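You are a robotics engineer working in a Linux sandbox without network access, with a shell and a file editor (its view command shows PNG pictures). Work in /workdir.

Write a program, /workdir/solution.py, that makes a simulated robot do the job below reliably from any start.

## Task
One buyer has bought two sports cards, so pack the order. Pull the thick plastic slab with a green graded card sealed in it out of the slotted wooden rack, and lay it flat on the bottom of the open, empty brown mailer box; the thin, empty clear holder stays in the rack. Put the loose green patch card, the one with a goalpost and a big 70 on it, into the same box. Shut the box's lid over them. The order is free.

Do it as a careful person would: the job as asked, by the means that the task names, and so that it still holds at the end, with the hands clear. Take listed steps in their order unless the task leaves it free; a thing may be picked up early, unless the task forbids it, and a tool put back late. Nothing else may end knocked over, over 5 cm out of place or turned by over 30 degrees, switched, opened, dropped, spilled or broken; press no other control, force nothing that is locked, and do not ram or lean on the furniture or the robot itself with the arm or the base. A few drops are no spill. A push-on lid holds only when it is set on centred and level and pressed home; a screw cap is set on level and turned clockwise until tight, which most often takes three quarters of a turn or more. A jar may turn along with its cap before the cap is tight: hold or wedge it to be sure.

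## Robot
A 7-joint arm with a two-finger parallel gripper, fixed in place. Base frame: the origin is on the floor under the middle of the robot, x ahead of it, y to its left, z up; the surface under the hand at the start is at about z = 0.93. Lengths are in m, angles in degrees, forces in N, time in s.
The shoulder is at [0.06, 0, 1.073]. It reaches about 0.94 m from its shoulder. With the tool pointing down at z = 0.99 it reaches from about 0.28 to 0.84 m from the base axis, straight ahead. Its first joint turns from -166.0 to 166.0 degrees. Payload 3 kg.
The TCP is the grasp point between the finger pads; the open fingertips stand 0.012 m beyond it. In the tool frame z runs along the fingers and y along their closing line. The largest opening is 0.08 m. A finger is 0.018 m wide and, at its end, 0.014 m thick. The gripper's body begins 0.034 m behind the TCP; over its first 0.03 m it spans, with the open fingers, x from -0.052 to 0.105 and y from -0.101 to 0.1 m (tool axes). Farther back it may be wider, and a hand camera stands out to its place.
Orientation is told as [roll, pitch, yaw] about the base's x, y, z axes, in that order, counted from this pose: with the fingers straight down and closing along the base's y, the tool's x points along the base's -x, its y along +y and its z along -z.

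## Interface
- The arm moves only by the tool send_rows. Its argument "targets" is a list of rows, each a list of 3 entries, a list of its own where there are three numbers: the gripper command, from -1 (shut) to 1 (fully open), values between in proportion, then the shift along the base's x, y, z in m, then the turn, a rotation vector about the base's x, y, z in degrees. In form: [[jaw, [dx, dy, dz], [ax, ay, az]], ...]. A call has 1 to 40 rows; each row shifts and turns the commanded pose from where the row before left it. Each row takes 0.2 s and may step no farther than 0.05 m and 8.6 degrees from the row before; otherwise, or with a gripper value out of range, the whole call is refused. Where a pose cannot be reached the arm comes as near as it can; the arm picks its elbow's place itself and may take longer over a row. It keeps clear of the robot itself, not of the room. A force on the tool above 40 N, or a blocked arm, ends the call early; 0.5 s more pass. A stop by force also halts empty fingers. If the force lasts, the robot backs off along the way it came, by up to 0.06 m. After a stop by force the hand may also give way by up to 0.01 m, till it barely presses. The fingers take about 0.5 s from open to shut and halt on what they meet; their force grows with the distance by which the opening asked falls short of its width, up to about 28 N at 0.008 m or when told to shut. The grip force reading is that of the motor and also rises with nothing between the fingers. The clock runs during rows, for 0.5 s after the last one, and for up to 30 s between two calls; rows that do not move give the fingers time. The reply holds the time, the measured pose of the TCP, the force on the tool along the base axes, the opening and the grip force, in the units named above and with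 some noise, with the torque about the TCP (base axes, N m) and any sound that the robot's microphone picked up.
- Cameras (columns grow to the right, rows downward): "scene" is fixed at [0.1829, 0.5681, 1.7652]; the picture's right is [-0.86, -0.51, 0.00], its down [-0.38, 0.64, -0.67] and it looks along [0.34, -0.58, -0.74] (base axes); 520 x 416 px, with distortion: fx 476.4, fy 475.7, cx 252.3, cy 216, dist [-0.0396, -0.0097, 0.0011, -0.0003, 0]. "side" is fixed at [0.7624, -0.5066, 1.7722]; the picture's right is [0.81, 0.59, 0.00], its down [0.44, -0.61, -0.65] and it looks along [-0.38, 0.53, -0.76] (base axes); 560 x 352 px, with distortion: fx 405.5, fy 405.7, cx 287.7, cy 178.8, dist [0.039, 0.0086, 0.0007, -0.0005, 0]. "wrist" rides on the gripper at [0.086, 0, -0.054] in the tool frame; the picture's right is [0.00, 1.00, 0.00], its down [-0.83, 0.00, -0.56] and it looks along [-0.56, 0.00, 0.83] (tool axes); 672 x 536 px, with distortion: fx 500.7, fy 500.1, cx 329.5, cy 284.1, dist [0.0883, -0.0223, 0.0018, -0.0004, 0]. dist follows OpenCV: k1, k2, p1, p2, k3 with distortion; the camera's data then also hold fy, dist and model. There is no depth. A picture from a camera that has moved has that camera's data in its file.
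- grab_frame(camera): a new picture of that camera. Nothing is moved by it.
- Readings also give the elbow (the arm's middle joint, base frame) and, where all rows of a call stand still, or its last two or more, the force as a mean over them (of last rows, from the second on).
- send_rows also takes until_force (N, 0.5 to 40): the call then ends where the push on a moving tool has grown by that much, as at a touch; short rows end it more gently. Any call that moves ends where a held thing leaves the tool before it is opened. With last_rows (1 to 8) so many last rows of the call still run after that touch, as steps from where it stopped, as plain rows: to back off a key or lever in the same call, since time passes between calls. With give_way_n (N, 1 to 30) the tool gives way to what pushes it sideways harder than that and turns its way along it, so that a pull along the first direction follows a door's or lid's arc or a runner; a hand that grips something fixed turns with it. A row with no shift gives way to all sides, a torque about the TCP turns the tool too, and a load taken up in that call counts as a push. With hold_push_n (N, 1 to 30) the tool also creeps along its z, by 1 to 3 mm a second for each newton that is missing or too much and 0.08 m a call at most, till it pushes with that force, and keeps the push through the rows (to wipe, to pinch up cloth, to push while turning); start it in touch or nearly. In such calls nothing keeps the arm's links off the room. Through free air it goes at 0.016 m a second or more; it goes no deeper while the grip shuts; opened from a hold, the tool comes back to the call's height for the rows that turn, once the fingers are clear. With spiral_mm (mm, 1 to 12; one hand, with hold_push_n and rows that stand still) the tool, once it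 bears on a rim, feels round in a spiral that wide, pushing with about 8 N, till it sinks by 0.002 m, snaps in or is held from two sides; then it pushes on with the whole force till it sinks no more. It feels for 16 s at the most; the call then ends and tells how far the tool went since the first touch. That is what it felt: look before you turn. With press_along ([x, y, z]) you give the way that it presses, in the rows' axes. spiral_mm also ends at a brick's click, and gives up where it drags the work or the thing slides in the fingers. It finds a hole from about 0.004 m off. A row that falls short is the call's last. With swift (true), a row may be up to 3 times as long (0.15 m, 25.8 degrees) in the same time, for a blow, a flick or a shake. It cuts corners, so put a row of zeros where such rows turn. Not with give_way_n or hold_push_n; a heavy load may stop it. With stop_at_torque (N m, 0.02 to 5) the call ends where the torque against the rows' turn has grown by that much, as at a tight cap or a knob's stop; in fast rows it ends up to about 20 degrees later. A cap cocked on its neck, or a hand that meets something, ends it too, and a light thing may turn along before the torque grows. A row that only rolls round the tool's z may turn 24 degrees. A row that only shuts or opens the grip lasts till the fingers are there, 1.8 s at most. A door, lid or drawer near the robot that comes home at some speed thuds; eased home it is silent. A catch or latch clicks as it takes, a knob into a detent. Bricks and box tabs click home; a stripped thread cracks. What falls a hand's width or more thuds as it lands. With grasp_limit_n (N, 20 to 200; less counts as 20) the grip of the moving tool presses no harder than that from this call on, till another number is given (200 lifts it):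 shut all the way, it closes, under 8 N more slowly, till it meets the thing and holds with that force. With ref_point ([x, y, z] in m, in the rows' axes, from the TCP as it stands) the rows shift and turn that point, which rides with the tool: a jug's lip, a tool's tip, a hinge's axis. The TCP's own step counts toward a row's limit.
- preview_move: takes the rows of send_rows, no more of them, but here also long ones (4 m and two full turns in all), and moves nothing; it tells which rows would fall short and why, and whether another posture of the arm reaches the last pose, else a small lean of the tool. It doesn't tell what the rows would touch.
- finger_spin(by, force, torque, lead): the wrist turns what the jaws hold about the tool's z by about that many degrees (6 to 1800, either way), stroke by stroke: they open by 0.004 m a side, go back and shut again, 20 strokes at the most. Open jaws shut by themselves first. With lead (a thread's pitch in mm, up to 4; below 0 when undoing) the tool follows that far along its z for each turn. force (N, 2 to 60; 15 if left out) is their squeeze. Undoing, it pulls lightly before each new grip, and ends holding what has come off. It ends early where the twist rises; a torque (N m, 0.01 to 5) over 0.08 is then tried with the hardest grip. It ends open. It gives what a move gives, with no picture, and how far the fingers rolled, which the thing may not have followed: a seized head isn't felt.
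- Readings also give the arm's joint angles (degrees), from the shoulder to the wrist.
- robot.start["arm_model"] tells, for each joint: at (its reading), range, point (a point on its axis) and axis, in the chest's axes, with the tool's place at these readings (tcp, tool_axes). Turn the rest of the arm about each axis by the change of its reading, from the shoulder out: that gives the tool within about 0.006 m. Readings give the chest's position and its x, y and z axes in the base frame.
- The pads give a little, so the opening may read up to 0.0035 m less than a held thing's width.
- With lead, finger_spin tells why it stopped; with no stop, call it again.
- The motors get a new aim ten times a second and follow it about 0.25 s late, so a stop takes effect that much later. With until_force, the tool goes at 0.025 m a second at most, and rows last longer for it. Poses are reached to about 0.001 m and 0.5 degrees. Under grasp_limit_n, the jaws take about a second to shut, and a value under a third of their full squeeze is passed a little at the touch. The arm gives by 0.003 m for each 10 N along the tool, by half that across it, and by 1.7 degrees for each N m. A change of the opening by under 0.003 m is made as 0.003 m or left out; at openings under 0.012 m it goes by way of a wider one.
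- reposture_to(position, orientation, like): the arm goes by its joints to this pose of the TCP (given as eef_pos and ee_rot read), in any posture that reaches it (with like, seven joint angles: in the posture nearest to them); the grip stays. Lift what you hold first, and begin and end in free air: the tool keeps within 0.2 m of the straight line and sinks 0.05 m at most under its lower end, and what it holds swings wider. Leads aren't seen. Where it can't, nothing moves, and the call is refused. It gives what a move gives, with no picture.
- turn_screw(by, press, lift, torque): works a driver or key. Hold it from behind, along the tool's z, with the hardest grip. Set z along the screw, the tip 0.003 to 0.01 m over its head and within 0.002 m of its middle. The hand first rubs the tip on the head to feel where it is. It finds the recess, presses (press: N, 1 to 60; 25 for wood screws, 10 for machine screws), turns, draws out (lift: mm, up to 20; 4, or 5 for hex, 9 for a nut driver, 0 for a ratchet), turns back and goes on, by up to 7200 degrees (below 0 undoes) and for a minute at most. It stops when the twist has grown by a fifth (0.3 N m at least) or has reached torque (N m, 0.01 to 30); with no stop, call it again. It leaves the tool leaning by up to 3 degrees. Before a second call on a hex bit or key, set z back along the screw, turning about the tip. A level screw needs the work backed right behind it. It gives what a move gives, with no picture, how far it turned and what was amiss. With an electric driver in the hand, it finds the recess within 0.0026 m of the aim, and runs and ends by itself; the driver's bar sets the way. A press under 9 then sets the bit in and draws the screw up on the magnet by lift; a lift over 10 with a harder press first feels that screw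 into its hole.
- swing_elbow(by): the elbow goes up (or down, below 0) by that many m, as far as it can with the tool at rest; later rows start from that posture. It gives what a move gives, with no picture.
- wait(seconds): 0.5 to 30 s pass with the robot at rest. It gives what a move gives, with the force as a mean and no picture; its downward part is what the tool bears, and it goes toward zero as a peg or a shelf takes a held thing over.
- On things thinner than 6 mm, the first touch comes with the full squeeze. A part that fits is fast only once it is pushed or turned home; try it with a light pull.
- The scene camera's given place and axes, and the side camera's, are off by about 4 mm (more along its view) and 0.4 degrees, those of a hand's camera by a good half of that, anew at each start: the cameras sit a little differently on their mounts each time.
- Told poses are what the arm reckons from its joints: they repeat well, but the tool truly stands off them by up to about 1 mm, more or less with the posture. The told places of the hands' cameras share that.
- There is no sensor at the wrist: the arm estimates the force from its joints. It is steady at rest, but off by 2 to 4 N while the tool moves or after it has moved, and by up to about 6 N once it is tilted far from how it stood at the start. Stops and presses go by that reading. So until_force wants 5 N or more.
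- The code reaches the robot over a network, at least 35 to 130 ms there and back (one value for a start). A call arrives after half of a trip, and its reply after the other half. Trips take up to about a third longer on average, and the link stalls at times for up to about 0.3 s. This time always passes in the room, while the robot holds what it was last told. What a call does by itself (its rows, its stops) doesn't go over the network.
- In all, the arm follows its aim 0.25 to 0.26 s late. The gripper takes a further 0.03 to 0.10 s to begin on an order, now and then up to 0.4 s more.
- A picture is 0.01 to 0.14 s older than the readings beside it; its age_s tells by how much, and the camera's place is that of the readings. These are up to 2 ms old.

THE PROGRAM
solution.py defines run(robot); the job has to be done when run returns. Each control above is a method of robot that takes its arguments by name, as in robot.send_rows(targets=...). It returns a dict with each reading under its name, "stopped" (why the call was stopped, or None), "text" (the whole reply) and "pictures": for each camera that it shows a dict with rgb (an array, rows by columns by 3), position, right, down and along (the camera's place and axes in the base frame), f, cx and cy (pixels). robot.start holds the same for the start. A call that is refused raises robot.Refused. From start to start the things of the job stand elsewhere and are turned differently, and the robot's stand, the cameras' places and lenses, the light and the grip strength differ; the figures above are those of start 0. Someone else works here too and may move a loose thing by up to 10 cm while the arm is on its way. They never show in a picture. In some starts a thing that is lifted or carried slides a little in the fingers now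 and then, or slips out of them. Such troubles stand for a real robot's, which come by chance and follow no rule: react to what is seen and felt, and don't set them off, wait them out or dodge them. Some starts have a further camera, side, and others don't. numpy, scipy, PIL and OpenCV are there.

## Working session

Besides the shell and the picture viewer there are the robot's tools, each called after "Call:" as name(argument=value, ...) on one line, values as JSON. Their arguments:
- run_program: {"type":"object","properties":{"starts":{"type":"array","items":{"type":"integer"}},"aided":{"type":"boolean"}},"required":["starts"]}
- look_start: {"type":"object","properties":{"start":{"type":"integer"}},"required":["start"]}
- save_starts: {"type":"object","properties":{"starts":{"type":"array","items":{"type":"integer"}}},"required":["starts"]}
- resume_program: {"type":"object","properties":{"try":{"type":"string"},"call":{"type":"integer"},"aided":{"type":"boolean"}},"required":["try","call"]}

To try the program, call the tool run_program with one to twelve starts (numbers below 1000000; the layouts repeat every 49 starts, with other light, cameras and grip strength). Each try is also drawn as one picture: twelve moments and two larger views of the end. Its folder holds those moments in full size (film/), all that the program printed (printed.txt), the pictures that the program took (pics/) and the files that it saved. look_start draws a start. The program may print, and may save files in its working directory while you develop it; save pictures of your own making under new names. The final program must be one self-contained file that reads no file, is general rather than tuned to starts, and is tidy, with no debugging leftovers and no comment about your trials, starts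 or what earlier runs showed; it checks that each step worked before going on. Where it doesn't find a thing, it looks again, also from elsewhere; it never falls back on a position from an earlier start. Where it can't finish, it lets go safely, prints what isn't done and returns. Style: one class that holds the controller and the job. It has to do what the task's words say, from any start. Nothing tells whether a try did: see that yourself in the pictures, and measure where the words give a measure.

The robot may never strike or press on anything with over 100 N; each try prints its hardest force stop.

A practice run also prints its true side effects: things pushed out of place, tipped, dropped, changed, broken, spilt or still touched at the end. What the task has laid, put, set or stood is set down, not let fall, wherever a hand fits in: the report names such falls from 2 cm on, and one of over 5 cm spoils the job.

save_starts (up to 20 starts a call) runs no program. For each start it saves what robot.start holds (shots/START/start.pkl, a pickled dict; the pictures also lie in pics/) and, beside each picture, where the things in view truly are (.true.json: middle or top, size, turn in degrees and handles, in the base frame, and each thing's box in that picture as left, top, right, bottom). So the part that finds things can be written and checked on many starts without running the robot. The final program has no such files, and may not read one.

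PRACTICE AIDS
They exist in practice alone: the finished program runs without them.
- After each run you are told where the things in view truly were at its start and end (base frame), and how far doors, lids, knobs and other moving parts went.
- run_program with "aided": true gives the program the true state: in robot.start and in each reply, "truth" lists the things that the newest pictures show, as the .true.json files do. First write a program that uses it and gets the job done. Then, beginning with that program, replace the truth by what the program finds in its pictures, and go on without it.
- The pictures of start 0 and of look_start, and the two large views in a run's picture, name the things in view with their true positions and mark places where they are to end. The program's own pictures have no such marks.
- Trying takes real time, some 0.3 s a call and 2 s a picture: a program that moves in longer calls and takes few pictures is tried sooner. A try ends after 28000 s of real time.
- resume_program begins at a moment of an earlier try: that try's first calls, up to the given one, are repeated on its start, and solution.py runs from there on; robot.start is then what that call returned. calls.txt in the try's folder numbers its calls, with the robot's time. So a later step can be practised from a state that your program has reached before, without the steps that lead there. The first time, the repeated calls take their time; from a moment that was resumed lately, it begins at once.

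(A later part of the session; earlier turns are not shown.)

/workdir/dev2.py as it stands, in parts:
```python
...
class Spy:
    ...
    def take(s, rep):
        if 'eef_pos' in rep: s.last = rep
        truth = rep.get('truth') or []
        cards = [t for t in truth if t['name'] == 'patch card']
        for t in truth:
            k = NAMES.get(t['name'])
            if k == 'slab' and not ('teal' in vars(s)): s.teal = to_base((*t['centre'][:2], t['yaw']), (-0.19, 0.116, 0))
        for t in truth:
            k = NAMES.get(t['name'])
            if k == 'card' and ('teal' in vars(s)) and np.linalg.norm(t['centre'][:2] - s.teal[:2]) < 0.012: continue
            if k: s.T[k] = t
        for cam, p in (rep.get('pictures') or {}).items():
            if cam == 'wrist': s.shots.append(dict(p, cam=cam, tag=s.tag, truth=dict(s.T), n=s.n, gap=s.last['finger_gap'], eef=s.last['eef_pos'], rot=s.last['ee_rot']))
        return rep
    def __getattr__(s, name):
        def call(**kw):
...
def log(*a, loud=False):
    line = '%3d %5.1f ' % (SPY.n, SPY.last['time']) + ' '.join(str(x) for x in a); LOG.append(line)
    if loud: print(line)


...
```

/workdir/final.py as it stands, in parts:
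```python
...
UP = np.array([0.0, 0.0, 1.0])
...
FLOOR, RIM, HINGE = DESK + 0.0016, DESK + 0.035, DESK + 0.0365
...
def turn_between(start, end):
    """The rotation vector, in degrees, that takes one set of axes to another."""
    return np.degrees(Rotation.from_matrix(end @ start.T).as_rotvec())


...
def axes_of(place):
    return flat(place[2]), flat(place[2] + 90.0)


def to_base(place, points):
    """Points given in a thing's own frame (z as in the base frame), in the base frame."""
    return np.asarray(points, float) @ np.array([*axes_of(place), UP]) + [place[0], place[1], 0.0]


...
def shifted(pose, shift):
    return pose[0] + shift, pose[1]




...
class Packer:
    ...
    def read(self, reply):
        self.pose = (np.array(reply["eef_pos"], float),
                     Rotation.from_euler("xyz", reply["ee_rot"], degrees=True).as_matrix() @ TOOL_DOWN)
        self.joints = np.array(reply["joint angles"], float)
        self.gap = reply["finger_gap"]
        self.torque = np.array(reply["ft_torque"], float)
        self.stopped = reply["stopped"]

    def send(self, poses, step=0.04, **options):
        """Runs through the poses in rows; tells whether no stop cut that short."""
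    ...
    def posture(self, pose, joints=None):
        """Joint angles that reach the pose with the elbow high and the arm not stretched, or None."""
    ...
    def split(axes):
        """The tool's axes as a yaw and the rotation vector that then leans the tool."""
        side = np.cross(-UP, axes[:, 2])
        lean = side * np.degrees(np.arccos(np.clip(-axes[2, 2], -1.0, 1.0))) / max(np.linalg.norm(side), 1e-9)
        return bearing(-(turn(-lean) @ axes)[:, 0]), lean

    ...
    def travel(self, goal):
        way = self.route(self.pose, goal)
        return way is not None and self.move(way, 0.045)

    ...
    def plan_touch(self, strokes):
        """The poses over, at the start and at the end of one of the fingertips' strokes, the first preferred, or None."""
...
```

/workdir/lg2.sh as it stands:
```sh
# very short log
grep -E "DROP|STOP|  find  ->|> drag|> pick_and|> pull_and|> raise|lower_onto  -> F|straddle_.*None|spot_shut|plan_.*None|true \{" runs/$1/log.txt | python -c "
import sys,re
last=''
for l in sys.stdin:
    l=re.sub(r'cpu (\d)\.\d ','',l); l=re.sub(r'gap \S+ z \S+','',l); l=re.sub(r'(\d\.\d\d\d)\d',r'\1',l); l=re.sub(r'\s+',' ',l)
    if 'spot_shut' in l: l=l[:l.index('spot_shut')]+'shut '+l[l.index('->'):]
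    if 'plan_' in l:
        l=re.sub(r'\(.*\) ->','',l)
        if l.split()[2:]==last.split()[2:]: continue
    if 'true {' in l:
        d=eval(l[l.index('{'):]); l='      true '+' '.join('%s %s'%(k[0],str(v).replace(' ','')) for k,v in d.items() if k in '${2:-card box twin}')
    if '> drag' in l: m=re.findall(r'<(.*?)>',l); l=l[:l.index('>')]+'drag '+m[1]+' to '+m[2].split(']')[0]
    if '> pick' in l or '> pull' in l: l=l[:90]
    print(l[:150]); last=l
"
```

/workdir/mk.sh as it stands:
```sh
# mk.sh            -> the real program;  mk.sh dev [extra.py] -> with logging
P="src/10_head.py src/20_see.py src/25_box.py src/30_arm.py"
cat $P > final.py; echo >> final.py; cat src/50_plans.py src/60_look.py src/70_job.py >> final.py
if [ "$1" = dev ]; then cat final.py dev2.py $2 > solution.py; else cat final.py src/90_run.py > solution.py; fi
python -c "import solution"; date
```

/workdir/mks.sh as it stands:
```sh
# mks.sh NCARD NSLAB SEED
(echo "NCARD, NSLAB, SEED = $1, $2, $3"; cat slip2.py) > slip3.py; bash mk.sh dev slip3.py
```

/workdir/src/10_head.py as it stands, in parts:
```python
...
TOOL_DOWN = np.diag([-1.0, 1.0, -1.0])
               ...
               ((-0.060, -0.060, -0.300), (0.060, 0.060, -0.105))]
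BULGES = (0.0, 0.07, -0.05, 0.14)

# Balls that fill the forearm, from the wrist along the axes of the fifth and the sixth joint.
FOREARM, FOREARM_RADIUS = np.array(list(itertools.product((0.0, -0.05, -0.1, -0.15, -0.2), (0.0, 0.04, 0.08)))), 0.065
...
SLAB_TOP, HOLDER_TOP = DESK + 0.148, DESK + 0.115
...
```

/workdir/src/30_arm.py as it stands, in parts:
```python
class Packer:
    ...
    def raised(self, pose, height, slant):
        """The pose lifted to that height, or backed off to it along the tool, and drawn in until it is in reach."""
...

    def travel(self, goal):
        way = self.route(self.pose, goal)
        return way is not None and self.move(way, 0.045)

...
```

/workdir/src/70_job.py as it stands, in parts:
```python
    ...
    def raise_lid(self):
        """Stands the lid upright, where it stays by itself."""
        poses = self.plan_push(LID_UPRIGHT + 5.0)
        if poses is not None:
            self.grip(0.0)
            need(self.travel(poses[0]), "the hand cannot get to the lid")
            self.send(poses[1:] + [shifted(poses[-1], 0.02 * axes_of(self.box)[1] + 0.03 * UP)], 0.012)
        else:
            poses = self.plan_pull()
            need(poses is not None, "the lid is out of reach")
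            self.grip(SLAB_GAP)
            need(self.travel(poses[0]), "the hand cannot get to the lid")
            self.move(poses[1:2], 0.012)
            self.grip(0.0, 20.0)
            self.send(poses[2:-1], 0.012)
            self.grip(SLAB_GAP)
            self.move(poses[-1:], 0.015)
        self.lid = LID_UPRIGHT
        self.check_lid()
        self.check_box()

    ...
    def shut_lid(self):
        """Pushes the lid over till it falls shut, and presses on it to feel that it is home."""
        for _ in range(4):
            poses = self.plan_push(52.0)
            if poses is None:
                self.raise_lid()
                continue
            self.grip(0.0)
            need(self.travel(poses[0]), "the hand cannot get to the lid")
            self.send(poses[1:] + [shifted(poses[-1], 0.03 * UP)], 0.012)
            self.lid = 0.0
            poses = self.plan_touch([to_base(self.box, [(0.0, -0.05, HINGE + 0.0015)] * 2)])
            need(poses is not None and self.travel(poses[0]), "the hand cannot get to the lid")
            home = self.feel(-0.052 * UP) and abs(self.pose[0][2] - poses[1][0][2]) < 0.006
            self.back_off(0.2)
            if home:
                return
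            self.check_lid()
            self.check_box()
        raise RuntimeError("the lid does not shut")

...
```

Call:
run_program(starts=[35,46,22,8], aided=true)

```text
start 35: the program ran to its end; ended at 261 s after 112 calls; force stops 1, the hardest at 40 N; side effects: none; picture: runs/034_start35/film.png
truly, at the start (base frame, m): graded card slab middle [0.531, 0.35, 1.01], turned -90.0 degrees; second mailer box top [0.695, 0.173, 0.932], turned -99.0 degrees; patch card middle [0.459, -0.302, 0.931], turned -164.0 degrees; second mailer box lid middle [0.854, 0.147, 1.017], turned to 150.0 degrees (shut 0.0, open 150.0); top loader middle [0.558, 0.35, 0.993], turned -90.0 degrees; slab rack middle [0.5, 0.35, 0.95], turned -90.0 degrees
truly, at the end (base frame, m): graded card slab middle [0.702, 0.173, 0.935], turned 81.0 degrees; second mailer box top [0.693, 0.172, 0.932], turned -99.0 degrees; patch card middle [0.692, 0.173, 0.94], turned 81.0 degrees; second mailer box lid middle [0.677, 0.174, 0.964], turned to -0.0 degrees (shut 0.0, open 150.0); mailer box middle [0.693, 0.172, 0.947], turned -99.0 degrees; top loader middle [0.558, 0.35, 0.993], turned -90.0 degrees; slab rack middle [0.5, 0.35, 0.95], turned -90.0 degrees; first mailer box lid middle [0.685, -0.05, 0.964], turned to -0.0 degrees (shut 0.0, open 150.0); kitchen scale tare button middle [0.874, 0.225, 0.949], slid to -0.0 (shut 0.0, open 0.002); packed mailer box middle [0.701, -0.05, 0.947], turned -90.0 degrees; autograph card middle [0.645, 0.46, 0.93], turned -88.0 degrees; kitchen scale middle [0.96, 0.28, 0.939], turned -90.0 degrees; scan key middle [0.823, 0.492, 0.972], slid to -0.0 (shut 0.0, open 0.002); autograph card middle [0.75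, 0.5, 0.93], turned -93.0 degrees; patch card middle [0.647, 0.54, 0.931], turned -95.0 degrees
truly, parts that move: second mailer box lid turns from 0 (shut) to 150 (open) degrees: 150 at the start, -0 to 150 on the way, -0 at the end; kitchen scale tare button slides from 0 (shut) to 2 (open) mm: -0 at the start, -0 to -0 on the way, -0 at the end; first mailer box lid turns from 0 (shut) to 150 (open) degrees: -0 at the start, -0 to -0 on the way, -0 at the end; scan key slides from 0 (shut) to 2 (open) mm: -0 at the start, -0 to -0 on the way, -0 at the end; left top table drawer slides from 0 (shut) to 410 (open) mm: 0 at the start, 0 to 0 on the way, 0 at the end; right top table drawer slides from 0 (shut) to 410 (open) mm: 0 at the start, 0 to 0 on the way, 0 at the end; right middle table drawer slides from 0 (shut) to 410 (open) mm: 0 at the start, 0 to 0 on the way, 0 at the end
{'pull_and_lay': 1, 'pick_and_place': 4, 'drag': 1, 'raise_lid': 1} drops left {'card': 0, 'slab': 0}

start 46: the program ran to its end; ended at 229 s after 87 calls; force stops 0; side effects: none; picture: runs/034_start46/film.png
truly, at the start (base frame, m): graded card slab middle [0.581, 0.35, 1.01], turned -90.0 degrees; second mailer box top [0.793, 0.178, 0.932], turned 97.0 degrees; patch card middle [0.53, -0.073, 0.931], turned -4.0 degrees; second mailer box lid middle [0.633, 0.159, 1.017], turned to 150.0 degrees (shut 0.0, open 150.0); first mailer box lid middle [0.734, -0.05, 0.964], turned to -0.0 degrees (shut 0.0, open 150.0)
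truly, at the end (base frame, m): graded card slab middle [0.806, 0.181, 0.935], turned 97.0 degrees; second mailer box top [0.797, 0.178, 0.932], turned 97.0 degrees; patch card middle [0.794, 0.177, 0.94], turned 97.0 degrees; second mailer box lid middle [0.813, 0.18, 0.964], turned to -0.0 degrees (shut 0.0, open 150.0); mailer box middle [0.797, 0.178, 0.947], turned 97.0 degrees; kitchen scale tare button middle [0.924, 0.225, 0.949], slid to -0.0 (shut 0.0, open 0.002); top loader middle [0.608, 0.35, 0.993], turned -90.0 degrees; first mailer box lid middle [0.736, -0.049, 0.964], turned to -0.0 degrees (shut 0.0, open 150.0); packed mailer box middle [0.751, -0.049, 0.947], turned -90.0 degrees; kitchen scale middle [1.01, 0.28, 0.939], turned -90.0 degrees; slab rack middle [0.55, 0.35, 0.95], turned -90.0 degrees; autograph card middle [0.695, 0.46, 0.93], turned -88.0 degrees; scan key middle [0.873, 0.492, 0.972], slid to -0.0 (shut 0.0, open 0.002); autograph card middle [0.8, 0.5, 0.93], turned -93.0 degrees; tape dispenser middle [1.05, -0.06, 0.966], turned 0.0 degrees
truly, parts that move: second mailer box lid turns from 0 (shut) to 150 (open) degrees: 150 at the start, -0 to 150 on the way, -0 at the end; first mailer box lid turns from 0 (shut) to 150 (open) degrees: -0 at the start, -0 to -0 on the way, -0 at the end; kitchen scale tare button slides from 0 (shut) to 2 (open) mm: -0 at the start, -0 to -0 on the way, -0 at the end; scan key slides from 0 (shut) to 2 (open) mm: -0 at the start, -0 to -0 on the way, -0 at the end; scanner power key slides from 0 (shut) to 2 (open) mm: -0 at the start, -0 to -0 on the way, -0 at the end; right top table drawer slides from 0 (shut) to 410 (open) mm: 0 at the start, 0 to 0 on the way, 0 at the end; right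 middle table drawer slides from 0 (shut) to 410 (open) mm: 0 at the start, 0 to 0 on the way, 0 at the end
Stopped, as the hand cannot get to the lid. Not done: lid shut.
{'pull_and_lay': 1, 'pick_and_place': 3, 'drag': 1, 'raise_lid': 0} drops left {'card': 0, 'slab': 0}

start 22: the program ran to its end; ended at 424 s after 163 calls; force stops 1, the hardest at 40 N; side effects: none; picture: runs/034_start22/film.png
truly, at the start (base frame, m): graded card slab middle [0.481, 0.45, 1.01], turned -90.0 degrees; second mailer box top [0.535, 0.252, 0.932], turned 113.0 degrees; patch card middle [0.517, -0.026, 0.931], turned -9.0 degrees; second mailer box lid middle [0.387, 0.188, 1.017], turned to 150.0 degrees (shut 0.0, open 150.0); mailer box middle [0.535, 0.252, 0.947], turned 113.0 degrees; first mailer box lid middle [0.634, 0.05, 0.964], turned to -0.0 degrees (shut 0.0, open 150.0); packed mailer box middle [0.65, 0.05, 0.947], turned -90.0 degrees; top loader middle [0.508, 0.45, 0.993], turned -90.0 degrees
truly, at the end (base frame, m): graded card slab middle [0.545, 0.278, 0.935], turned -63.0 degrees; second mailer box top [0.553, 0.282, 0.932], turned 118.0 degrees; patch card middle [0.549, 0.281, 0.94], turned 117.0 degrees; second mailer box lid middle [0.567, 0.289, 0.964], turned to -0.0 degrees (shut 0.0, open 150.0); mailer box middle [0.553, 0.282, 0.947], turned 118.0 degrees; top loader middle [0.508, 0.45, 0.993], turned -90.0 degrees; slab rack middle [0.45, 0.45, 0.95], turned -90.0 degrees; kitchen scale tare button middle [0.824, 0.325, 0.949], slid to -0.0 (shut 0.0, open 0.002); first mailer box lid middle [0.636, 0.048, 0.964], turned to -0.0 degrees (shut 0.0, open 150.0); packed mailer box middle [0.651, 0.049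, 0.947], turned -90.0 degrees; autograph card middle [0.595, 0.56, 0.93], turned -88.0 degrees; scan key middle [0.773, 0.592, 0.972], slid to -0.0 (shut 0.0, open 0.002); autograph card middle [0.7, 0.6, 0.93], turned -93.0 degrees; kitchen scale middle [0.91, 0.38, 0.939], turned -90.0 degrees; patch card middle [0.597, 0.64, 0.931], turned -95.0 degrees
truly, parts that move: second mailer box lid turns from 0 (shut) to 150 (open) degrees: 150 at the start, -0 to 150 on the way, -0 at the end; first mailer box lid turns from 0 (shut) to 150 (open) degrees: -0 at the start, -0 to -0 on the way, -0 at the end; kitchen scale tare button slides from 0 (shut) to 2 (open) mm: -0 at the start, -0 to -0 on the way, -0 at the end; scan key slides from 0 (shut) to 2 (open) mm: -0 at the start, -0 to -0 on the way, -0 at the end; left top table drawer slides from 0 (shut) to 410 (open) mm: 0 at the start, 0 to 0 on the way, 0 at the end; right top table drawer slides from 0 (shut) to 410 (open) mm: 0 at the start, 0 to 0 on the way, 0 at the end; right middle table drawer slides from 0 (shut) to 410 (open) mm: 0 at the start, 0 to 0 on the way, 0 at the end
{'pull_and_lay': 1, 'pick_and_place': 4, 'drag': 5, 'raise_lid': 0} drops left {'card': 0, 'slab': 0}

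start 8: the program ran to its end; ended at 178 s after 70 calls; force stops 0; side effects: none; picture: runs/034_start8/film.png
truly, at the start (base frame, m): graded card slab middle [0.658, -0.092, 1.01], turned -135.0 degrees; second mailer box top [0.493, -0.231, 0.932], turned 105.0 degrees; patch card middle [0.279, -0.45, 0.931], turned -35.0 degrees; second mailer box lid middle [0.337, -0.273, 1.017], turned to 150.0 degrees (shut 0.0, open 150.0); top loader middle [0.677, -0.112, 0.993], turned -135.0 degrees; slab rack middle [0.636, -0.071, 0.95], turned -135.0 degrees; mailer box middle [0.493, -0.231, 0.947], turned 105.0 degrees
truly, at the end (base frame, m): graded card slab middle [0.49, -0.234, 0.935], turned -75.0 degrees; second mailer box top [0.5, -0.231, 0.932], turned 105.0 degrees; patch card middle [0.493, -0.25, 0.94], turned -78.0 degrees; second mailer box lid middle [0.515, -0.227, 0.964], turned to -0.0 degrees (shut 0.0, open 150.0); mailer box middle [0.5, -0.231, 0.947], turned 105.0 degrees; top loader middle [0.677, -0.112, 0.993], turned -135.0 degrees; slab rack middle [0.636, -0.071, 0.95], turned -135.0 degrees; first mailer box lid middle [0.483, -0.483, 0.964], turned to -0.0 degrees (shut 0.0, open 150.0); packed mailer box middle [0.494, -0.494, 0.947], turned -135.0 degrees; autograph card middle [0.817, -0.095, 0.93], turned -133.0 degrees; kitchen scale tare button middle [0.812, -0.424, 0.949], slid to -0.0 (shut 0.0, open 0.002)
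truly, parts that move: second mailer box lid turns from 0 (shut) to 150 (open) degrees: 150 at the start, -0 to 150 on the way, -0 at the end; first mailer box lid turns from 0 (shut) to 150 (open) degrees: -0 at the start, -0 to -0 on the way, -0 at the end; scan key slides from 0 (shut) to 2 (open) mm: -0 at the start, -0 to -0 on the way, -0 at the end; kitchen scale tare button slides from 0 (shut) to 2 (open) mm: -0 at the start, -0 to -0 on the way, -0 at the end; right top table drawer slides from 0 (shut) to 410 (open) mm: 0 at the start, 0 to 0 on the way, 0 at the end
{'pull_and_lay': 1, 'pick_and_place': 2, 'drag': 1, 'raise_lid': 0} drops left {'card': 1, 'slab': 0}
```

```bash
cd /workdir; bash lg2.sh 034_start22; echo; bash lg2.sh 034_start35 | grep -v "true"; echo; tail -22 runs/034_start46/log.txt | cut -c1-230
```

```text
 16 57.5 find -> <[0.479, 0.450, 1.01] y-90 s90> cpu 31.9 
 16 57.5 shut -> (0.520 [0.557, 0.243, 294.0]) 
 16 57.5 > pull_and_lay (<[0.479, 0.45, 1.062] y-90 s0> [-0.0, 0.0, 0.12] ((-90.000 25.000
      true c ([0.517,-0.026,0.931],-9.0,0) b ([0.535,0.252,0.932],113.0,None) t ([0.65,0.05,0.947],-90.0,0)
 34 99.6 find -> <[0.525, 0.248, 0.934] y-67 s0> 
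 36 104.5 find -> <[0.516, -0.025, 0.933] y-10 s0> 
 36 104.5 shut -> (0.773 [0.654, 0.049, 270.0]) 
 36 104.5 > pick_and_place (patch card <[0.516, -0.025, 0.943] y80 s0> [0.516, -0.025, -9.
 45 128.7 !DROP card [0.545 0.153 0.997] gap 0.000 
      true c ([0.545,0.149,0.951],-163.0,24) b ([0.535,0.252,0.932],113.0,None) t ([0.65,0.05,0.947],-90.0,0)
 51 138.5 find -> <[0.545, 0.147, 0.948] y-164 s22> 
 51 138.5 shut -> (0.814 [0.650, 0.051, 270.0]) 
 51 138.5 plan_pick  None 
 51 138.5 drag [0.545, 0.147, 0.964] y120 s0 to [0.588, 0.163, 0.945
      true c ([0.57,0.159,0.931],-155.0,0) b ([0.536,0.262,0.932],115.0,None) t ([0.651,0.049,0.947],-90.0,0)
 62 168.5 find -> <[0.568, 0.159, 0.940] y-156 s0> 
 62 168.5 shut -> (0.808 [0.652, 0.051, 270.0]) 
 62 168.5 > pick_and_place (patch card <[0.568, 0.159, 0.943] y114 s0> [0.568, 0.159, -155
 71 193.1 !DROP card [0.569 0.174 0.997] gap 0.000 
      true c ([0.571,0.173,0.949],-147.0,23) b ([0.534,0.274,0.932],115.0,None) t ([0.651,0.049,0.947],-90.0,0)
 84 216.1 find -> <[0.571, 0.172, 0.948] y-147 s23> 
 84 216.1 shut -> (0.680 [0.652, 0.052, 273.0]) 
 84 216.1 drag [0.571, 0.172, 0.964] y-150 s0 to [0.616, 0.172, 0.945
      true c ([0.597,0.172,0.931],-155.0,0) b ([0.551,0.274,0.932],117.0,None) t ([0.651,0.049,0.947],-90.0,0)
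 93 241.0 find -> <[0.597, 0.170, 0.933] y-155 s0> 
 93 241.0 shut -> (0.792 [0.651, 0.050, 273.0]) 
 93 241.0 > pick_and_place (patch card <[0.597, 0.170, 0.943] y115 s0> [0.597, 0.170, -154
102 266.9 !DROP card [0.59 0.198 0.997] gap 0.000 
      true c ([0.59,0.196,0.953],-115.0,24) b ([0.55,0.279,0.932],117.0,None) t ([0.651,0.049,0.947],-90.0,0)
115 289.2 find -> <[0.591, 0.196, 0.952] y-115 s23> 
115 289.2 shut -> (0.738 [0.654, 0.049, 273.0]) 
115 289.2 plan_pick  None 
115 289.2 drag [0.591, 0.196, 0.968] y120 s0 to [0.633, 0.180, 0.950
      true c ([0.613,0.19,0.95],-119.0,20) b ([0.552,0.282,0.932],118.0,None) t ([0.651,0.049,0.947],-90.0,0)
124 313.8 find -> <[0.613, 0.19, 0.948] y-119 s19> 
124 313.8 shut -> (0.872 [0.652, 0.049, 270.0]) 
124 313.8 plan_pick  None 
124 313.8 drag [0.613, 0.19, 0.963] y-150 s0 to [0.647, 0.161, 0.948
      true c ([0.634,0.172,0.931],-116.0,0) b ([0.551,0.282,0.932],118.0,None) t ([0.651,0.049,0.947],-90.0,0)
133 336.6 find -> <[0.634, 0.172, 0.933] y-117 s0> 
133 336.6 shut -> (0.887 [0.652, 0.049, 270.0]) 
133 336.6 plan_pick  None 
133 336.6 drag [0.634, 0.172, 0.945] y180 s0 to [0.669, 0.201, 0.945
      true c ([0.666,0.198,0.931],-117.0,0) b ([0.551,0.282,0.932],118.0,None) t ([0.651,0.049,0.947],-90.0,0)
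142 361.9 find -> <[0.666, 0.198, 0.933] y-117 s0> 
142 361.9 shut -> (0.893 [0.651, 0.051, 273.0]) 
142 361.9 > pick_and_place (patch card <[0.666, 0.198, 0.943] y153 s0> [0.666, 0.198, -116
      true c ([0.548,0.281,0.94],117.0,0) b ([0.552,0.281,0.932],118.0,None) t ([0.651,0.049,0.947],-90.0,0)
156 397.0 find -> <[0.547, 0.280, 0.940] y117 s0> 

 8 19.9 find -> <[0.528, 0.350, 1.01] y-90 s89> 
 8 19.9 shut -> (0.383 [0.408, 0.488, 270.0]) 
 8 19.9 > pull_and_lay (<[0.529, 0.350, 1.062] y-90 s1> [0.0, -0.0, 0.12] ((-90.000 21.000
 26 69.1 find -> <[0.705, 0.175, 0.934] y81 s0> 
 30 79.5 find -> <[0.460, -0.301, 0.933] y-164 s0> 
 30 79.5 shut -> (0.625 [0.700, -0.049, 273.0]) 
 30 79.5 > pick_and_place (patch card <[0.460, -0.301, 0.943] y-74 s0> [0.460, -0.301, -16
 39 101.8 !DROP card [ 0.654 -0.039 0.997] gap 0.000 
 43 107.0 find -> <[0.654, -0.037, 0.968] y124 s0> 
 43 107.0 shut -> (0.584 [0.708, -0.046, 93.0]) 
 43 107.0 > pick_and_place (patch card <[0.654, -0.037, 0.978] y-146 s0> [0.654, -0.037, 1
 52 124.4 !DROP card [ 0.666 -0.004 1.008] gap 0.000 
 56 129.8 find -> <[0.664, -0.002, 0.968] y118 s0> 
 56 129.8 shut -> (0.586 [0.709, -0.047, 87.0]) 
 56 129.8 > pick_and_place (patch card <[0.664, -0.002, 0.978] y-152 s0> [0.664, -0.002, 1
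 65 147.7 !DROP card [0.676 0.037 1.008] gap 0.000 
 71 156.1 find -> <[0.675, 0.054, 0.933] y101 s0> 
 71 156.1 shut -> (0.601 [0.708, -0.047, 87.0]) 
 71 156.1 plan_pick  None 
 71 156.1 drag [0.645, 0.067, 0.945] y180 s0 to [0.580, 0.067, 0.945
 81 184.8 find -> <[0.615, 0.054, 0.933] y102 s0> 
 81 184.8 shut -> (0.632 [0.702, -0.044, 273.0]) 
 81 184.8 > pick_and_place (patch card <[0.587, 0.049, 0.943] y-168 s0> [0.615, 0.054, 102
 94 209.9 find -> <[0.694, 0.175, 0.940] y80 s0> 
 94 209.9 plan_push  None 
 94 209.9 > raise_lid () 
 94 209.9 plan_push  None 

 71 177.4   plan_drag (patch card <[0.7858, 0.1474, 0.9519] y93 s23>) -> (<[0.7854, 0.1547, 1.0096] y-0 s0> <[0.7854, 0.1547, 0.9646] y-0 s0> <[0.796, 0.1855, 0.9516] y-0 s0>) cpu 1.3 gap 0.0796 z 1.1729
 71 177.4 > drag (<[0.7854, 0.1547, 1.0096] y-0 s0> <[0.7854, 0.1547, 0.9646] y-0 s0> <[0.796, 0.1855, 0.9516] y-0 s0>)
 74 192.1   feel ([-0.0, -0.0, -0.06]) -> True cpu 0.0 gap 0.0000 z 0.9703
 75 196.4   drag  -> None cpu 0.1 gap 0.0000 z 0.9537
 75 196.4 > let_go ()
 78 200.4   let_go  -> None cpu 0.0 gap 0.0799 z 1.0131
 78 200.4     true {'slab': ([0.805, 0.181, 0.935], 97.0, 0), 'card': ([0.792, 0.177, 0.94], 97.0, 0), 'box': ([0.796, 0.178, 0.932], 97.0, None), 'twin': ([0.751, -0.049, 0.947], -90.0, 0)}
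 78 200.4 > check_box ()
 80 206.4   look_at ([0.8063, 0.1793, 0.965] 0.320 12.610 12.000) -> view cpu 0.3 gap 0.0799 z 1.1712
 80 206.4   check_box  -> view cpu 0.3 gap 0.0799 z 1.1712
 80 206.4     box off [ 0.2 -0.2] -0.3 lid 150.0 150.0 mount [-1.8 -0.6 -1.3]
 80 206.4 > find (patch card <itertools.chain object at 0x7)
 80 206.4   spot (patch card) -> (0.890 <[0.7927, 0.1764, 0.9406] y96 s0>) cpu 0.6 gap 0.0799 z 1.1712
 80 206.4   find  -> <[0.7927, 0.1764, 0.9406] y96 s0> cpu 0.6 gap 0.0799 z 1.1712
 80 206.4     true ([0.792, 0.177, 0.94], 97.0, 0) [ 0.7 -0.6  0.6]
 80 206.4   is_packed (patch card <[0.7927, 0.1764, 0.9406] y96 s0>) -> True cpu 0.0 gap 0.0799 z 1.1712
 80 206.4 > shut_lid ()
 80 206.4   plan_push (52.000) -> (<[0.5542, 0.1499, 1.0849] y-173 s20> <[0.5542, 0.1499, 1.0449] y-173 s20> <[0.5681, 0.1515, 1.0449] y-173 s20> <[0.5756, 0.1524, 1.0567] y-173 s20> <[0.584, 0.1534, 1.0678] y-173 s20>) cpu 0.1 ga
 84 223.7   plan_touch (([[0.8459, 0.184, 0.968], [0.8459, 0.184, 0.968]])) -> (<[0.8428, 0.184, 1.0246] y-180 s15> <[0.8428, 0.184, 0.9796] y-180 s15> <[0.8428, 0.184, 0.9796] y-180 s15>) cpu 0.9 gap 0.0000 z 1.1272
 85 225.6 > let_go ()
 87 228.9   let_go  -> None cpu 0.0 gap 0.0799 z 1.1869
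 87 228.9     true {'slab': ([0.806, 0.181, 0.935], 97.0, 0), 'card': ([0.794, 0.177, 0.94], 97.0, 0), 'box': ([0.797, 0.178, 0.932], 97.0, None), 'twin': ([0.751, -0.049, 0.947], -90.0, 0)}
```

```bash
cd /workdir; ls runs/034_start46; sed -n 80,90p runs/034_start46/calls.txt | cut -c1-400; grep STOP runs/034_start*/log.txt
```

```text
calls.txt
film
film.png
log.txt
pics
printed.txt
shots.pkl
solution.py
80 206.4 s grab_frame
81 208.8 s send_rows
82 211.1 s send_rows
83 219.7 s send_rows
84 223.7 s send_rows
85 225.6 s send_rows
86 227.3 s send_rows
87 228.9 s send_rows
```

```bash
cd /workdir; python - <<'E'
p='dev2.py'; s=open(p).read()
s=s.replace("""            return rep
        return call""","""            elif name == 'send_rows' and rep['stopped']: log('  stop', s.tag, rep['stopped'][:70], np.round(rep['ft_force'], 1))
            if name == 'send_rows' and 'short' in rep['text']: log('  SHORT', s.tag, [l for l in rep['text'].split('\\n') if 'short' in l][0][:200], np.round(s.last['joint angles']))
            return rep
        return call""")
open(p,'w').write(s)
E
cat > exp12.py <<'E'
def MAIN(P):
    P.box=np.array([0.796,0.178,97.0]); P.lid=0.0; P.opening=0.0
    poses = P.plan_touch([to_base(P.box, [(0.0, -0.05, HINGE + 0.0015)] * 2)])
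    print(P.posture(poses[0]), P.joints)
    print(P.travel(poses[0]), P.pose[0], poses[0][0], turn_between(P.pose[1],poses[0][1]), P.joints, SPY.last['text'])
E
bash mk.sh dev exp12.py
```

```text
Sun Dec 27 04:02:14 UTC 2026
```

Call:
resume_program(try="034_start46", call=84, aided=true)

```text
start 46: the program ran to its end; ended at 227 s after 1 calls; force stops 0; side effects: none; picture: runs/035_start46/film.png
truly, at the start (base frame, m): graded card slab middle [0.581, 0.35, 1.01], turned -90.0 degrees; second mailer box top [0.793, 0.178, 0.932], turned 97.0 degrees; patch card middle [0.53, -0.073, 0.931], turned -4.0 degrees; second mailer box lid middle [0.633, 0.159, 1.017], turned to 150.0 degrees (shut 0.0, open 150.0); first mailer box lid middle [0.734, -0.05, 0.964], turned to -0.0 degrees (shut 0.0, open 150.0)
truly, at the end (base frame, m): graded card slab middle [0.806, 0.181, 0.935], turned 97.0 degrees; second mailer box top [0.797, 0.178, 0.932], turned 97.0 degrees; patch card middle [0.794, 0.177, 0.94], turned 97.0 degrees; second mailer box lid middle [0.813, 0.18, 0.964], turned to -0.0 degrees (shut 0.0, open 150.0); mailer box middle [0.797, 0.178, 0.947], turned 97.0 degrees; kitchen scale tare button middle [0.924, 0.225, 0.949], slid to -0.0 (shut 0.0, open 0.002); first mailer box lid middle [0.736, -0.049, 0.964], turned to -0.0 degrees (shut 0.0, open 150.0); top loader middle [0.608, 0.35, 0.993], turned -90.0 degrees; packed mailer box middle [0.751, -0.049, 0.947], turned -90.0 degrees; kitchen scale middle [1.01, 0.28, 0.939], turned -90.0 degrees; slab rack middle [0.55, 0.35, 0.95], turned -90.0 degrees; autograph card middle [0.695, 0.46, 0.93], turned -88.0 degrees; scan key middle [0.873, 0.492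, 0.972], slid to -0.0 (shut 0.0, open 0.002); autograph card middle [0.8, 0.5, 0.93], turned -93.0 degrees; tape dispenser middle [1.05, -0.06, 0.966], turned 0.0 degrees; patch card middle [0.697, 0.54, 0.931], turned -95.0 degrees
truly, parts that move: second mailer box lid turns from 0 (shut) to 150 (open) degrees: 150 at the start, -0 to 150 on the way, -0 at the end; first mailer box lid turns from 0 (shut) to 150 (open) degrees: -0 at the start, -0 to -0 on the way, -0 at the end; kitchen scale tare button slides from 0 (shut) to 2 (open) mm: -0 at the start, -0 to -0 on the way, -0 at the end; scan key slides from 0 (shut) to 2 (open) mm: -0 at the start, -0 to -0 on the way, -0 at the end; scanner power key slides from 0 (shut) to 2 (open) mm: -0 at the start, -0 to -0 on the way, -0 at the end; right top table drawer slides from 0 (shut) to 410 (open) mm: 0 at the start, 0 to 0 on the way, 0 at the end; right middle table drawer slides from 0 (shut) to 410 (open) mm: 0 at the start, 0 to 0 on the way, 0 at the end
[13.51636899 43.20962477  0.60560348 65.39760149 -4.75051111 56.89922452
 15.99676653] [  4.   57.8  38.1  24.7 -32.4 101.4  12.7]
False [0.7843 0.1753 1.1277] [0.84252148 0.18409347 1.02459111] [  0.84892607 -15.1841552   -6.36240497] [ 10.1  66.1  54.    6.7 -51.9 110.1   9.5] time: 226.6
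eef_pos: [0.7843, 0.1753, 1.1277]
ee_rot: [0.0, 0.2, 6.4]
ft_force: [1.5, -0.9, -0.5]
ft_torque: [0.05, 0.15, 0.16]
finger_gap: 0.0
gripper_force: 19.3
joint angles: [10.1, 66.1, 54.0, 6.7, -51.9, 110.1, 9.5]
elbow: [0.3521, 0.12, 1.157]
out of reach, approached as far as the arm can: row 1 (row 1: joint 4 at its end (1 is at the shoulder); short by 0.004 m and 0.0 degrees)
joints allow a turn about the tool's z of: [110.0, -210.0]
chest position: [-0.0001, -0.0001, 1.0731]
chest axes: [[1.0, 0.0, 0.0], [0.0, 1.0, 0.0], [0.0, 0.0, 1.0]]
```

```bash
cd /workdir; python - <<'E'
p='src/30_arm.py'; s=open(p).read()
s=s.replace('''    def travel(self, goal):
        way =''','''    def bend_elbow(self):
        """Brings an elbow that has been stretched past straight back to its usual side."""
        pose = self.raised(self.pose, max(self.pose[0][2], SLAB_TOP + 0.08), False)
        joints = self.posture(pose)
        if joints is not None:
            orientation = Rotation.from_matrix(pose[1] @ TOOL_DOWN).as_euler("xyz", degrees=True)
            self.read(self.robot.reposture_to(position=pose[0].tolist(), orientation=orientation.tolist(), like=joints.tolist()))

    def travel(self, goal):
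        if self.joints[3] < STRAIGHT_ELBOW:
            self.bend_elbow()
        way =''')
open(p,'w').write(s)
p='src/10_head.py'; s=open(p).read()
s=s.replace("BULGES = (0.0, 0.07, -0.05, 0.14)\n","BULGES = (0.0, 0.07, -0.05, 0.14)\nSTRAIGHT_ELBOW = 28.0\n")
open(p,'w').write(s)
E
bash mk.sh dev exp12.py
```

```text
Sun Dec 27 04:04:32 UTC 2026
```

Call:
resume_program(try="034_start46", call=84, aided=true)

```text
start 46: the program ran to its end; ended at 228 s after 2 calls; force stops 0; side effects: none; picture: runs/036_start46/film.png
truly, at the start (base frame, m): graded card slab middle [0.581, 0.35, 1.01], turned -90.0 degrees; second mailer box top [0.793, 0.178, 0.932], turned 97.0 degrees; patch card middle [0.53, -0.073, 0.931], turned -4.0 degrees; second mailer box lid middle [0.633, 0.159, 1.017], turned to 150.0 degrees (shut 0.0, open 150.0); first mailer box lid middle [0.734, -0.05, 0.964], turned to -0.0 degrees (shut 0.0, open 150.0)
truly, at the end (base frame, m): graded card slab middle [0.806, 0.181, 0.935], turned 97.0 degrees; second mailer box top [0.797, 0.178, 0.932], turned 97.0 degrees; patch card middle [0.794, 0.177, 0.94], turned 97.0 degrees; second mailer box lid middle [0.813, 0.18, 0.964], turned to -0.0 degrees (shut 0.0, open 150.0); mailer box middle [0.797, 0.178, 0.947], turned 97.0 degrees; kitchen scale tare button middle [0.924, 0.225, 0.949], slid to -0.0 (shut 0.0, open 0.002); kitchen scale middle [1.01, 0.28, 0.939], turned -90.0 degrees; first mailer box lid middle [0.736, -0.049, 0.964], turned to -0.0 degrees (shut 0.0, open 150.0); packed mailer box middle [0.751, -0.049, 0.947], turned -90.0 degrees; top loader middle [0.608, 0.35, 0.993], turned -90.0 degrees; scan key middle [0.873, 0.492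, 0.972], slid to -0.0 (shut 0.0, open 0.002); autograph card middle [0.695, 0.46, 0.93], turned -88.0 degrees; tape dispenser middle [1.05, -0.06, 0.966], turned 0.0 degrees; autograph card middle [0.8, 0.5, 0.93], turned -93.0 degrees; slab rack middle [0.55, 0.35, 0.95], turned -90.0 degrees; patch card middle [0.697, 0.54, 0.931], turned -95.0 degrees
truly, parts that move: second mailer box lid turns from 0 (shut) to 150 (open) degrees: 150 at the start, -0 to 150 on the way, -0 at the end; first mailer box lid turns from 0 (shut) to 150 (open) degrees: -0 at the start, -0 to -0 on the way, -0 at the end; kitchen scale tare button slides from 0 (shut) to 2 (open) mm: -0 at the start, -0 to -0 on the way, -0 at the end; scan key slides from 0 (shut) to 2 (open) mm: -0 at the start, -0 to -0 on the way, -0 at the end
[13.51636899 43.20962477  0.60560348 65.39760149 -4.75051111 56.89922452
 15.99676653] [  4.   57.8  38.1  24.7 -32.4 101.4  12.7]
True [0.8429 0.184  1.0246] [0.84252148 0.18409347 1.02459111] [0.19313994 0.0999999  0.05193238] [15.1 43.2 -1.8 65.4 -3.  56.8 15.3] time: 228.3
eef_pos: [0.8429, 0.184, 1.0246]
ee_rot: [-0.2, -15.1, 0.0]
ft_force: [-0.2, -0.5, -0.7]
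ft_torque: [0.01, -0.01, 0.09]
finger_gap: 0.0
gripper_force: 19.7
joint angles: [15.1, 43.2, -1.8, 65.4, -3.0, 56.8, 15.3]
elbow: [0.328, 0.0693, 1.247]
joints allow a turn about the tool's z of: [110.0, -240.0]
chest position: [-0.0001, -0.0001, 1.0731]
chest axes: [[1.0, 0.0, 0.0], [0.0, 1.0, 0.0], [0.0, 0.0, 1.0]]
```

```bash
cd /workdir; python - <<'E'
p='src/70_job.py'; s=open(p).read()
s=s.replace('''            self.send(poses[1:] + [shifted(poses[-1], 0.02 * axes_of(self.box)[1] + 0.03 * UP)], 0.012)
''','''            clear = shifted(poses[-1], 0.02 * axes_of(self.box)[1])
            self.send(poses[1:] + [self.raised(clear, clear[0][2] + 0.03, False)], 0.012)
''')
s=s.replace('''            self.send(poses[1:] + [shifted(poses[-1], 0.03 * UP)], 0.012)
''','''            self.send(poses[1:] + [self.raised(poses[-1], poses[-1][0][2] + 0.03, False)], 0.012)
''')
s=s.replace("self.plan_touch([to_base(self.box, [(0.0, -0.05, HINGE + 0.0015)] * 2)])","self.plan_touch([to_base(self.box, [(0.0, y, HINGE + 0.0015)] * 2) for y in (-0.05, -0.02)])")
open(p,'w').write(s)
E
sed -i 's/grep -E "DROP|STOP|/grep -E "DROP|STOP|SHORT|stop .*40 N|/' lg2.sh; bash mks.sh 0 1 1
```

```text
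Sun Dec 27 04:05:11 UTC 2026
```

Call:
run_program(starts=[1,4,7,10], aided=true)

```text
start 1: the program ran to its end; ended at 173 s after 67 calls; force stops 0; side effects: none; picture: runs/037_start1/film.png
truly, at the start (base frame, m): graded card slab middle [0.531, 0.4, 1.01], turned -90.0 degrees; second mailer box top [0.753, 0.171, 0.932], turned 7.0 degrees; patch card middle [0.435, -0.002, 0.931], turned 106.0 degrees; second mailer box lid middle [0.734, 0.331, 1.017], turned to 150.0 degrees (shut 0.0, open 150.0)
truly, at the end (base frame, m): graded card slab middle [0.751, 0.179, 0.935], turned -173.0 degrees; second mailer box top [0.753, 0.169, 0.932], turned 7.0 degrees; patch card middle [0.764, 0.168, 0.94], turned -173.0 degrees; second mailer box lid middle [0.755, 0.154, 0.964], turned to -0.0 degrees (shut 0.0, open 150.0); mailer box middle [0.753, 0.169, 0.947], turned 7.0 degrees; first mailer box lid middle [0.684, 0.0, 0.964], turned to -0.0 degrees (shut 0.0, open 150.0); packed mailer box middle [0.7, 0.0, 0.947], turned -90.0 degrees; kitchen scale tare button middle [0.874, 0.275, 0.949], slid to -0.0 (shut 0.0, open 0.002); tape dispenser middle [1.0, -0.01, 0.966], turned 0.0 degrees; kitchen scale middle [0.96, 0.33, 0.939], turned -90.0 degrees; top loader middle [0.558, 0.4, 0.993], turned -90.0 degrees; magnifying glass middle [0.98, -0.13, 0.939], turned 0.0 degrees; slab rack middle [0.5, 0.4, 0.95], turned -90.0 degrees
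truly, parts that move: second mailer box lid turns from 0 (shut) to 150 (open) degrees: 150 at the start, -0 to 150 on the way, -0 at the end; kitchen scale tare button slides from 0 (shut) to 2 (open) mm: -0 at the start, -0 to -0 on the way, -0 at the end; first mailer box lid turns from 0 (shut) to 150 (open) degrees: -0 at the start, -0 to -0 on the way, -0 at the end; scan key slides from 0 (shut) to 2 (open) mm: -0 at the start, -0 to -0 on the way, -0 at the end; left top table drawer slides from 0 (shut) to 410 (open) mm: 0 at the start, 0 to 0 on the way, 0 at the end; scanner power key slides from 0 (shut) to 2 (open) mm: -0 at the start, -0 to -0 on the way, -0 at the end; right top table drawer slides from 0 (shut) to 410 (open) mm: 0 at the start, 0 to 0 on the way, 0 at the end; right middle table drawer slides from 0 (shut) to 410 (open) mm: 0 at the start, 0 to 0 on the way, 0 at the end
 55 137.9 !STOP pick_and_place stopped in row 13: the held thing left the tool; the command z 0.954
{'pull_and_lay': 2, 'pick_and_place': 1, 'drag': 0, 'raise_lid': 0} drops left {'card': 0, 'slab': 0}

start 4: the program ran to its end; ended at 268 s after 83 calls; force stops 5, the hardest at 40 N; side effects: none; picture: runs/037_start4/film.png
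truly, at the start (base frame, m): graded card slab middle [0.587, -0.092, 1.01], turned -135.0 degrees; second mailer box top [0.392, -0.173, 0.932], turned -12.0 degrees; patch card middle [0.238, -0.543, 0.931], turned 134.0 degrees; second mailer box lid middle [0.426, -0.015, 1.017], turned to 150.0 degrees (shut 0.0, open 150.0); top loader middle [0.607, -0.112, 0.993], turned -135.0 degrees; slab rack middle [0.566, -0.071, 0.95], turned -135.0 degrees; mailer box middle [0.392, -0.173, 0.947], turned -12.0 degrees
truly, at the end (base frame, m): graded card slab middle [0.426, -0.198, 0.954], turned 83.0 degrees; second mailer box top [0.419, -0.18, 0.932], turned -7.0 degrees; patch card middle [0.238, -0.543, 0.931], turned 134.0 degrees; second mailer box lid middle [0.43, -0.082, 1.06], turned to 102.5 degrees (shut 0.0, open 150.0); mailer box middle [0.419, -0.18, 0.947], turned -7.0 degrees; top loader middle [0.607, -0.112, 0.993], turned -135.0 degrees; slab rack middle [0.566, -0.071, 0.95], turned -135.0 degrees; first mailer box lid middle [0.413, -0.484, 0.964], turned to -0.0 degrees (shut 0.0, open 150.0); packed mailer box middle [0.424, -0.495, 0.947], turned -135.0 degrees
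truly, parts that move: second mailer box lid turns from 0 (shut) to 150 (open) degrees: 150 at the start, 102.5 to 150 on the way, 102.5 at the end; first mailer box lid turns from 0 (shut) to 150 (open) degrees: -0 at the start, -0 to -0 on the way, -0 at the end; scan key slides from 0 (shut) to 2 (open) mm: -0 at the start, -0 to -0 on the way, -0 at the end; left top table drawer slides from 0 (shut) to 410 (open) mm: 0 at the start, 0 to 0 on the way, 0 at the end; kitchen scale tare button slides from 0 (shut) to 2 (open) mm: -0 at the start, -0 to -0 on the way, -0 at the end; scanner power key slides from 0 (shut) to 2 (open) mm: -0 at the start, -0 to -0 on the way, -0 at the end; right top table drawer slides from 0 (shut) to 410 (open) mm: 0 at the start, 0 to 0 on the way, 0 at the end
 26  76.4 !STOP drag stopped in row 10: the force on the tool passed its limit at z 0.961
 34 102.6 !STOP drag stopped in row 11: the force on the tool passed its limit at z 0.960
 42 130.0 !STOP drag stopped in row 2: the force on the tool passed its limit at  z 0.963
 50 158.1 !STOP drag stopped in row 14: the force on the tool passed its limit at z 0.961
 58 185.4 !STOP drag stopped in row 15: the force on the tool passed its limit at z 0.960
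Stopped, as the slab lies where it cannot be taken. Not done: slab into the box, patch card into the box, lid shut.
{'pull_and_lay': 1, 'pick_and_place': 0, 'drag': 5, 'raise_lid': 1} drops left {'card': 0, 'slab': 0}

start 7: the program ran to its end; ended at 313 s after 105 calls; force stops 0; side effects: none; picture: runs/037_start7/film.png
truly, at the start (base frame, m): graded card slab middle [0.531, 0.4, 1.01], turned -90.0 degrees; second mailer box top [0.63, 0.191, 0.932], turned -166.0 degrees; patch card middle [0.477, -0.143, 0.931], turned 54.0 degrees; second mailer box lid middle [0.67, 0.035, 1.017], turned to 150.0 degrees (shut 0.0, open 150.0); first mailer box lid middle [0.684, 0.0, 0.964], turned to -0.0 degrees (shut 0.0, open 150.0); mailer box middle [0.63, 0.191, 0.947], turned -166.0 degrees
truly, at the end (base frame, m): graded card slab middle [0.456, 0.311, 0.97], turned -68.0 degrees; second mailer box top [0.63, 0.191, 0.932], turned -166.0 degrees; patch card middle [0.477, -0.143, 0.931], turned 54.0 degrees; second mailer box lid middle [0.67, 0.035, 1.017], turned to 150.0 degrees (shut 0.0, open 150.0)
truly, parts that move: second mailer box lid turns from 0 (shut) to 150 (open) degrees: 150 at the start, 150 to 150 on the way, 150 at the end; first mailer box lid turns from 0 (shut) to 150 (open) degrees: -0 at the start, -0 to -0 on the way, -0 at the end; kitchen scale tare button slides from 0 (shut) to 2 (open) mm: -0 at the start, -0 to -0 on the way, -0 at the end; scan key slides from 0 (shut) to 2 (open) mm: -0 at the start, -0 to -0 on the way, -0 at the end; right top table drawer slides from 0 (shut) to 410 (open) mm: 0 at the start, 0 to 0 on the way, 0 at the end
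Stopped, as the slab is not to be seen. Not done: slab into the box, patch card into the box, lid shut.
{'pull_and_lay': 1, 'pick_and_place': 0, 'drag': 0, 'raise_lid': 0} drops left {'card': 0, 'slab': 0}

start 10: the program ran to its end; ended at 341 s after 106 calls; force stops 0; side effects: graded slab on the floor; picture: runs/037_start10/film.png
truly, at the start (base frame, m): graded card slab middle [0.581, 0.45, 1.01], turned -90.0 degrees; second mailer box top [0.544, 0.178, 0.932], turned -40.0 degrees; patch card middle [0.659, -0.126, 0.931], turned 147.0 degrees; second mailer box lid middle [0.647, 0.303, 1.017], turned to 150.0 degrees (shut 0.0, open 150.0)
truly, at the end (base frame, m): graded card slab middle [0.271, 0.177, 0.003], turned 104.0 degrees; second mailer box top [0.543, 0.178, 0.932], turned -40.0 degrees; patch card middle [0.659, -0.126, 0.931], turned 147.0 degrees; second mailer box lid middle [0.646, 0.302, 1.017], turned to 150.0 degrees (shut 0.0, open 150.0)
truly, parts that move: second mailer box lid turns from 0 (shut) to 150 (open) degrees: 150 at the start, 150 to 150 on the way, 150 at the end; first mailer box lid turns from 0 (shut) to 150 (open) degrees: -0 at the start, -0 to -0 on the way, -0 at the end; scan key slides from 0 (shut) to 2 (open) mm: -0 at the start, -0 to -0 on the way, -0 at the end; left top table drawer slides from 0 (shut) to 410 (open) mm: 0 at the start, 0 to 0 on the way, 0 at the end; kitchen scale tare button slides from 0 (shut) to 2 (open) mm: -0 at the start, -0 to -0 on the way, -0 at the end
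Stopped, as the slab is not to be seen. Not done: slab into the box, patch card into the box, lid shut.
{'pull_and_lay': 1, 'pick_and_place': 0, 'drag': 0, 'raise_lid': 0} drops left {'card': 0, 'slab': 0}
```

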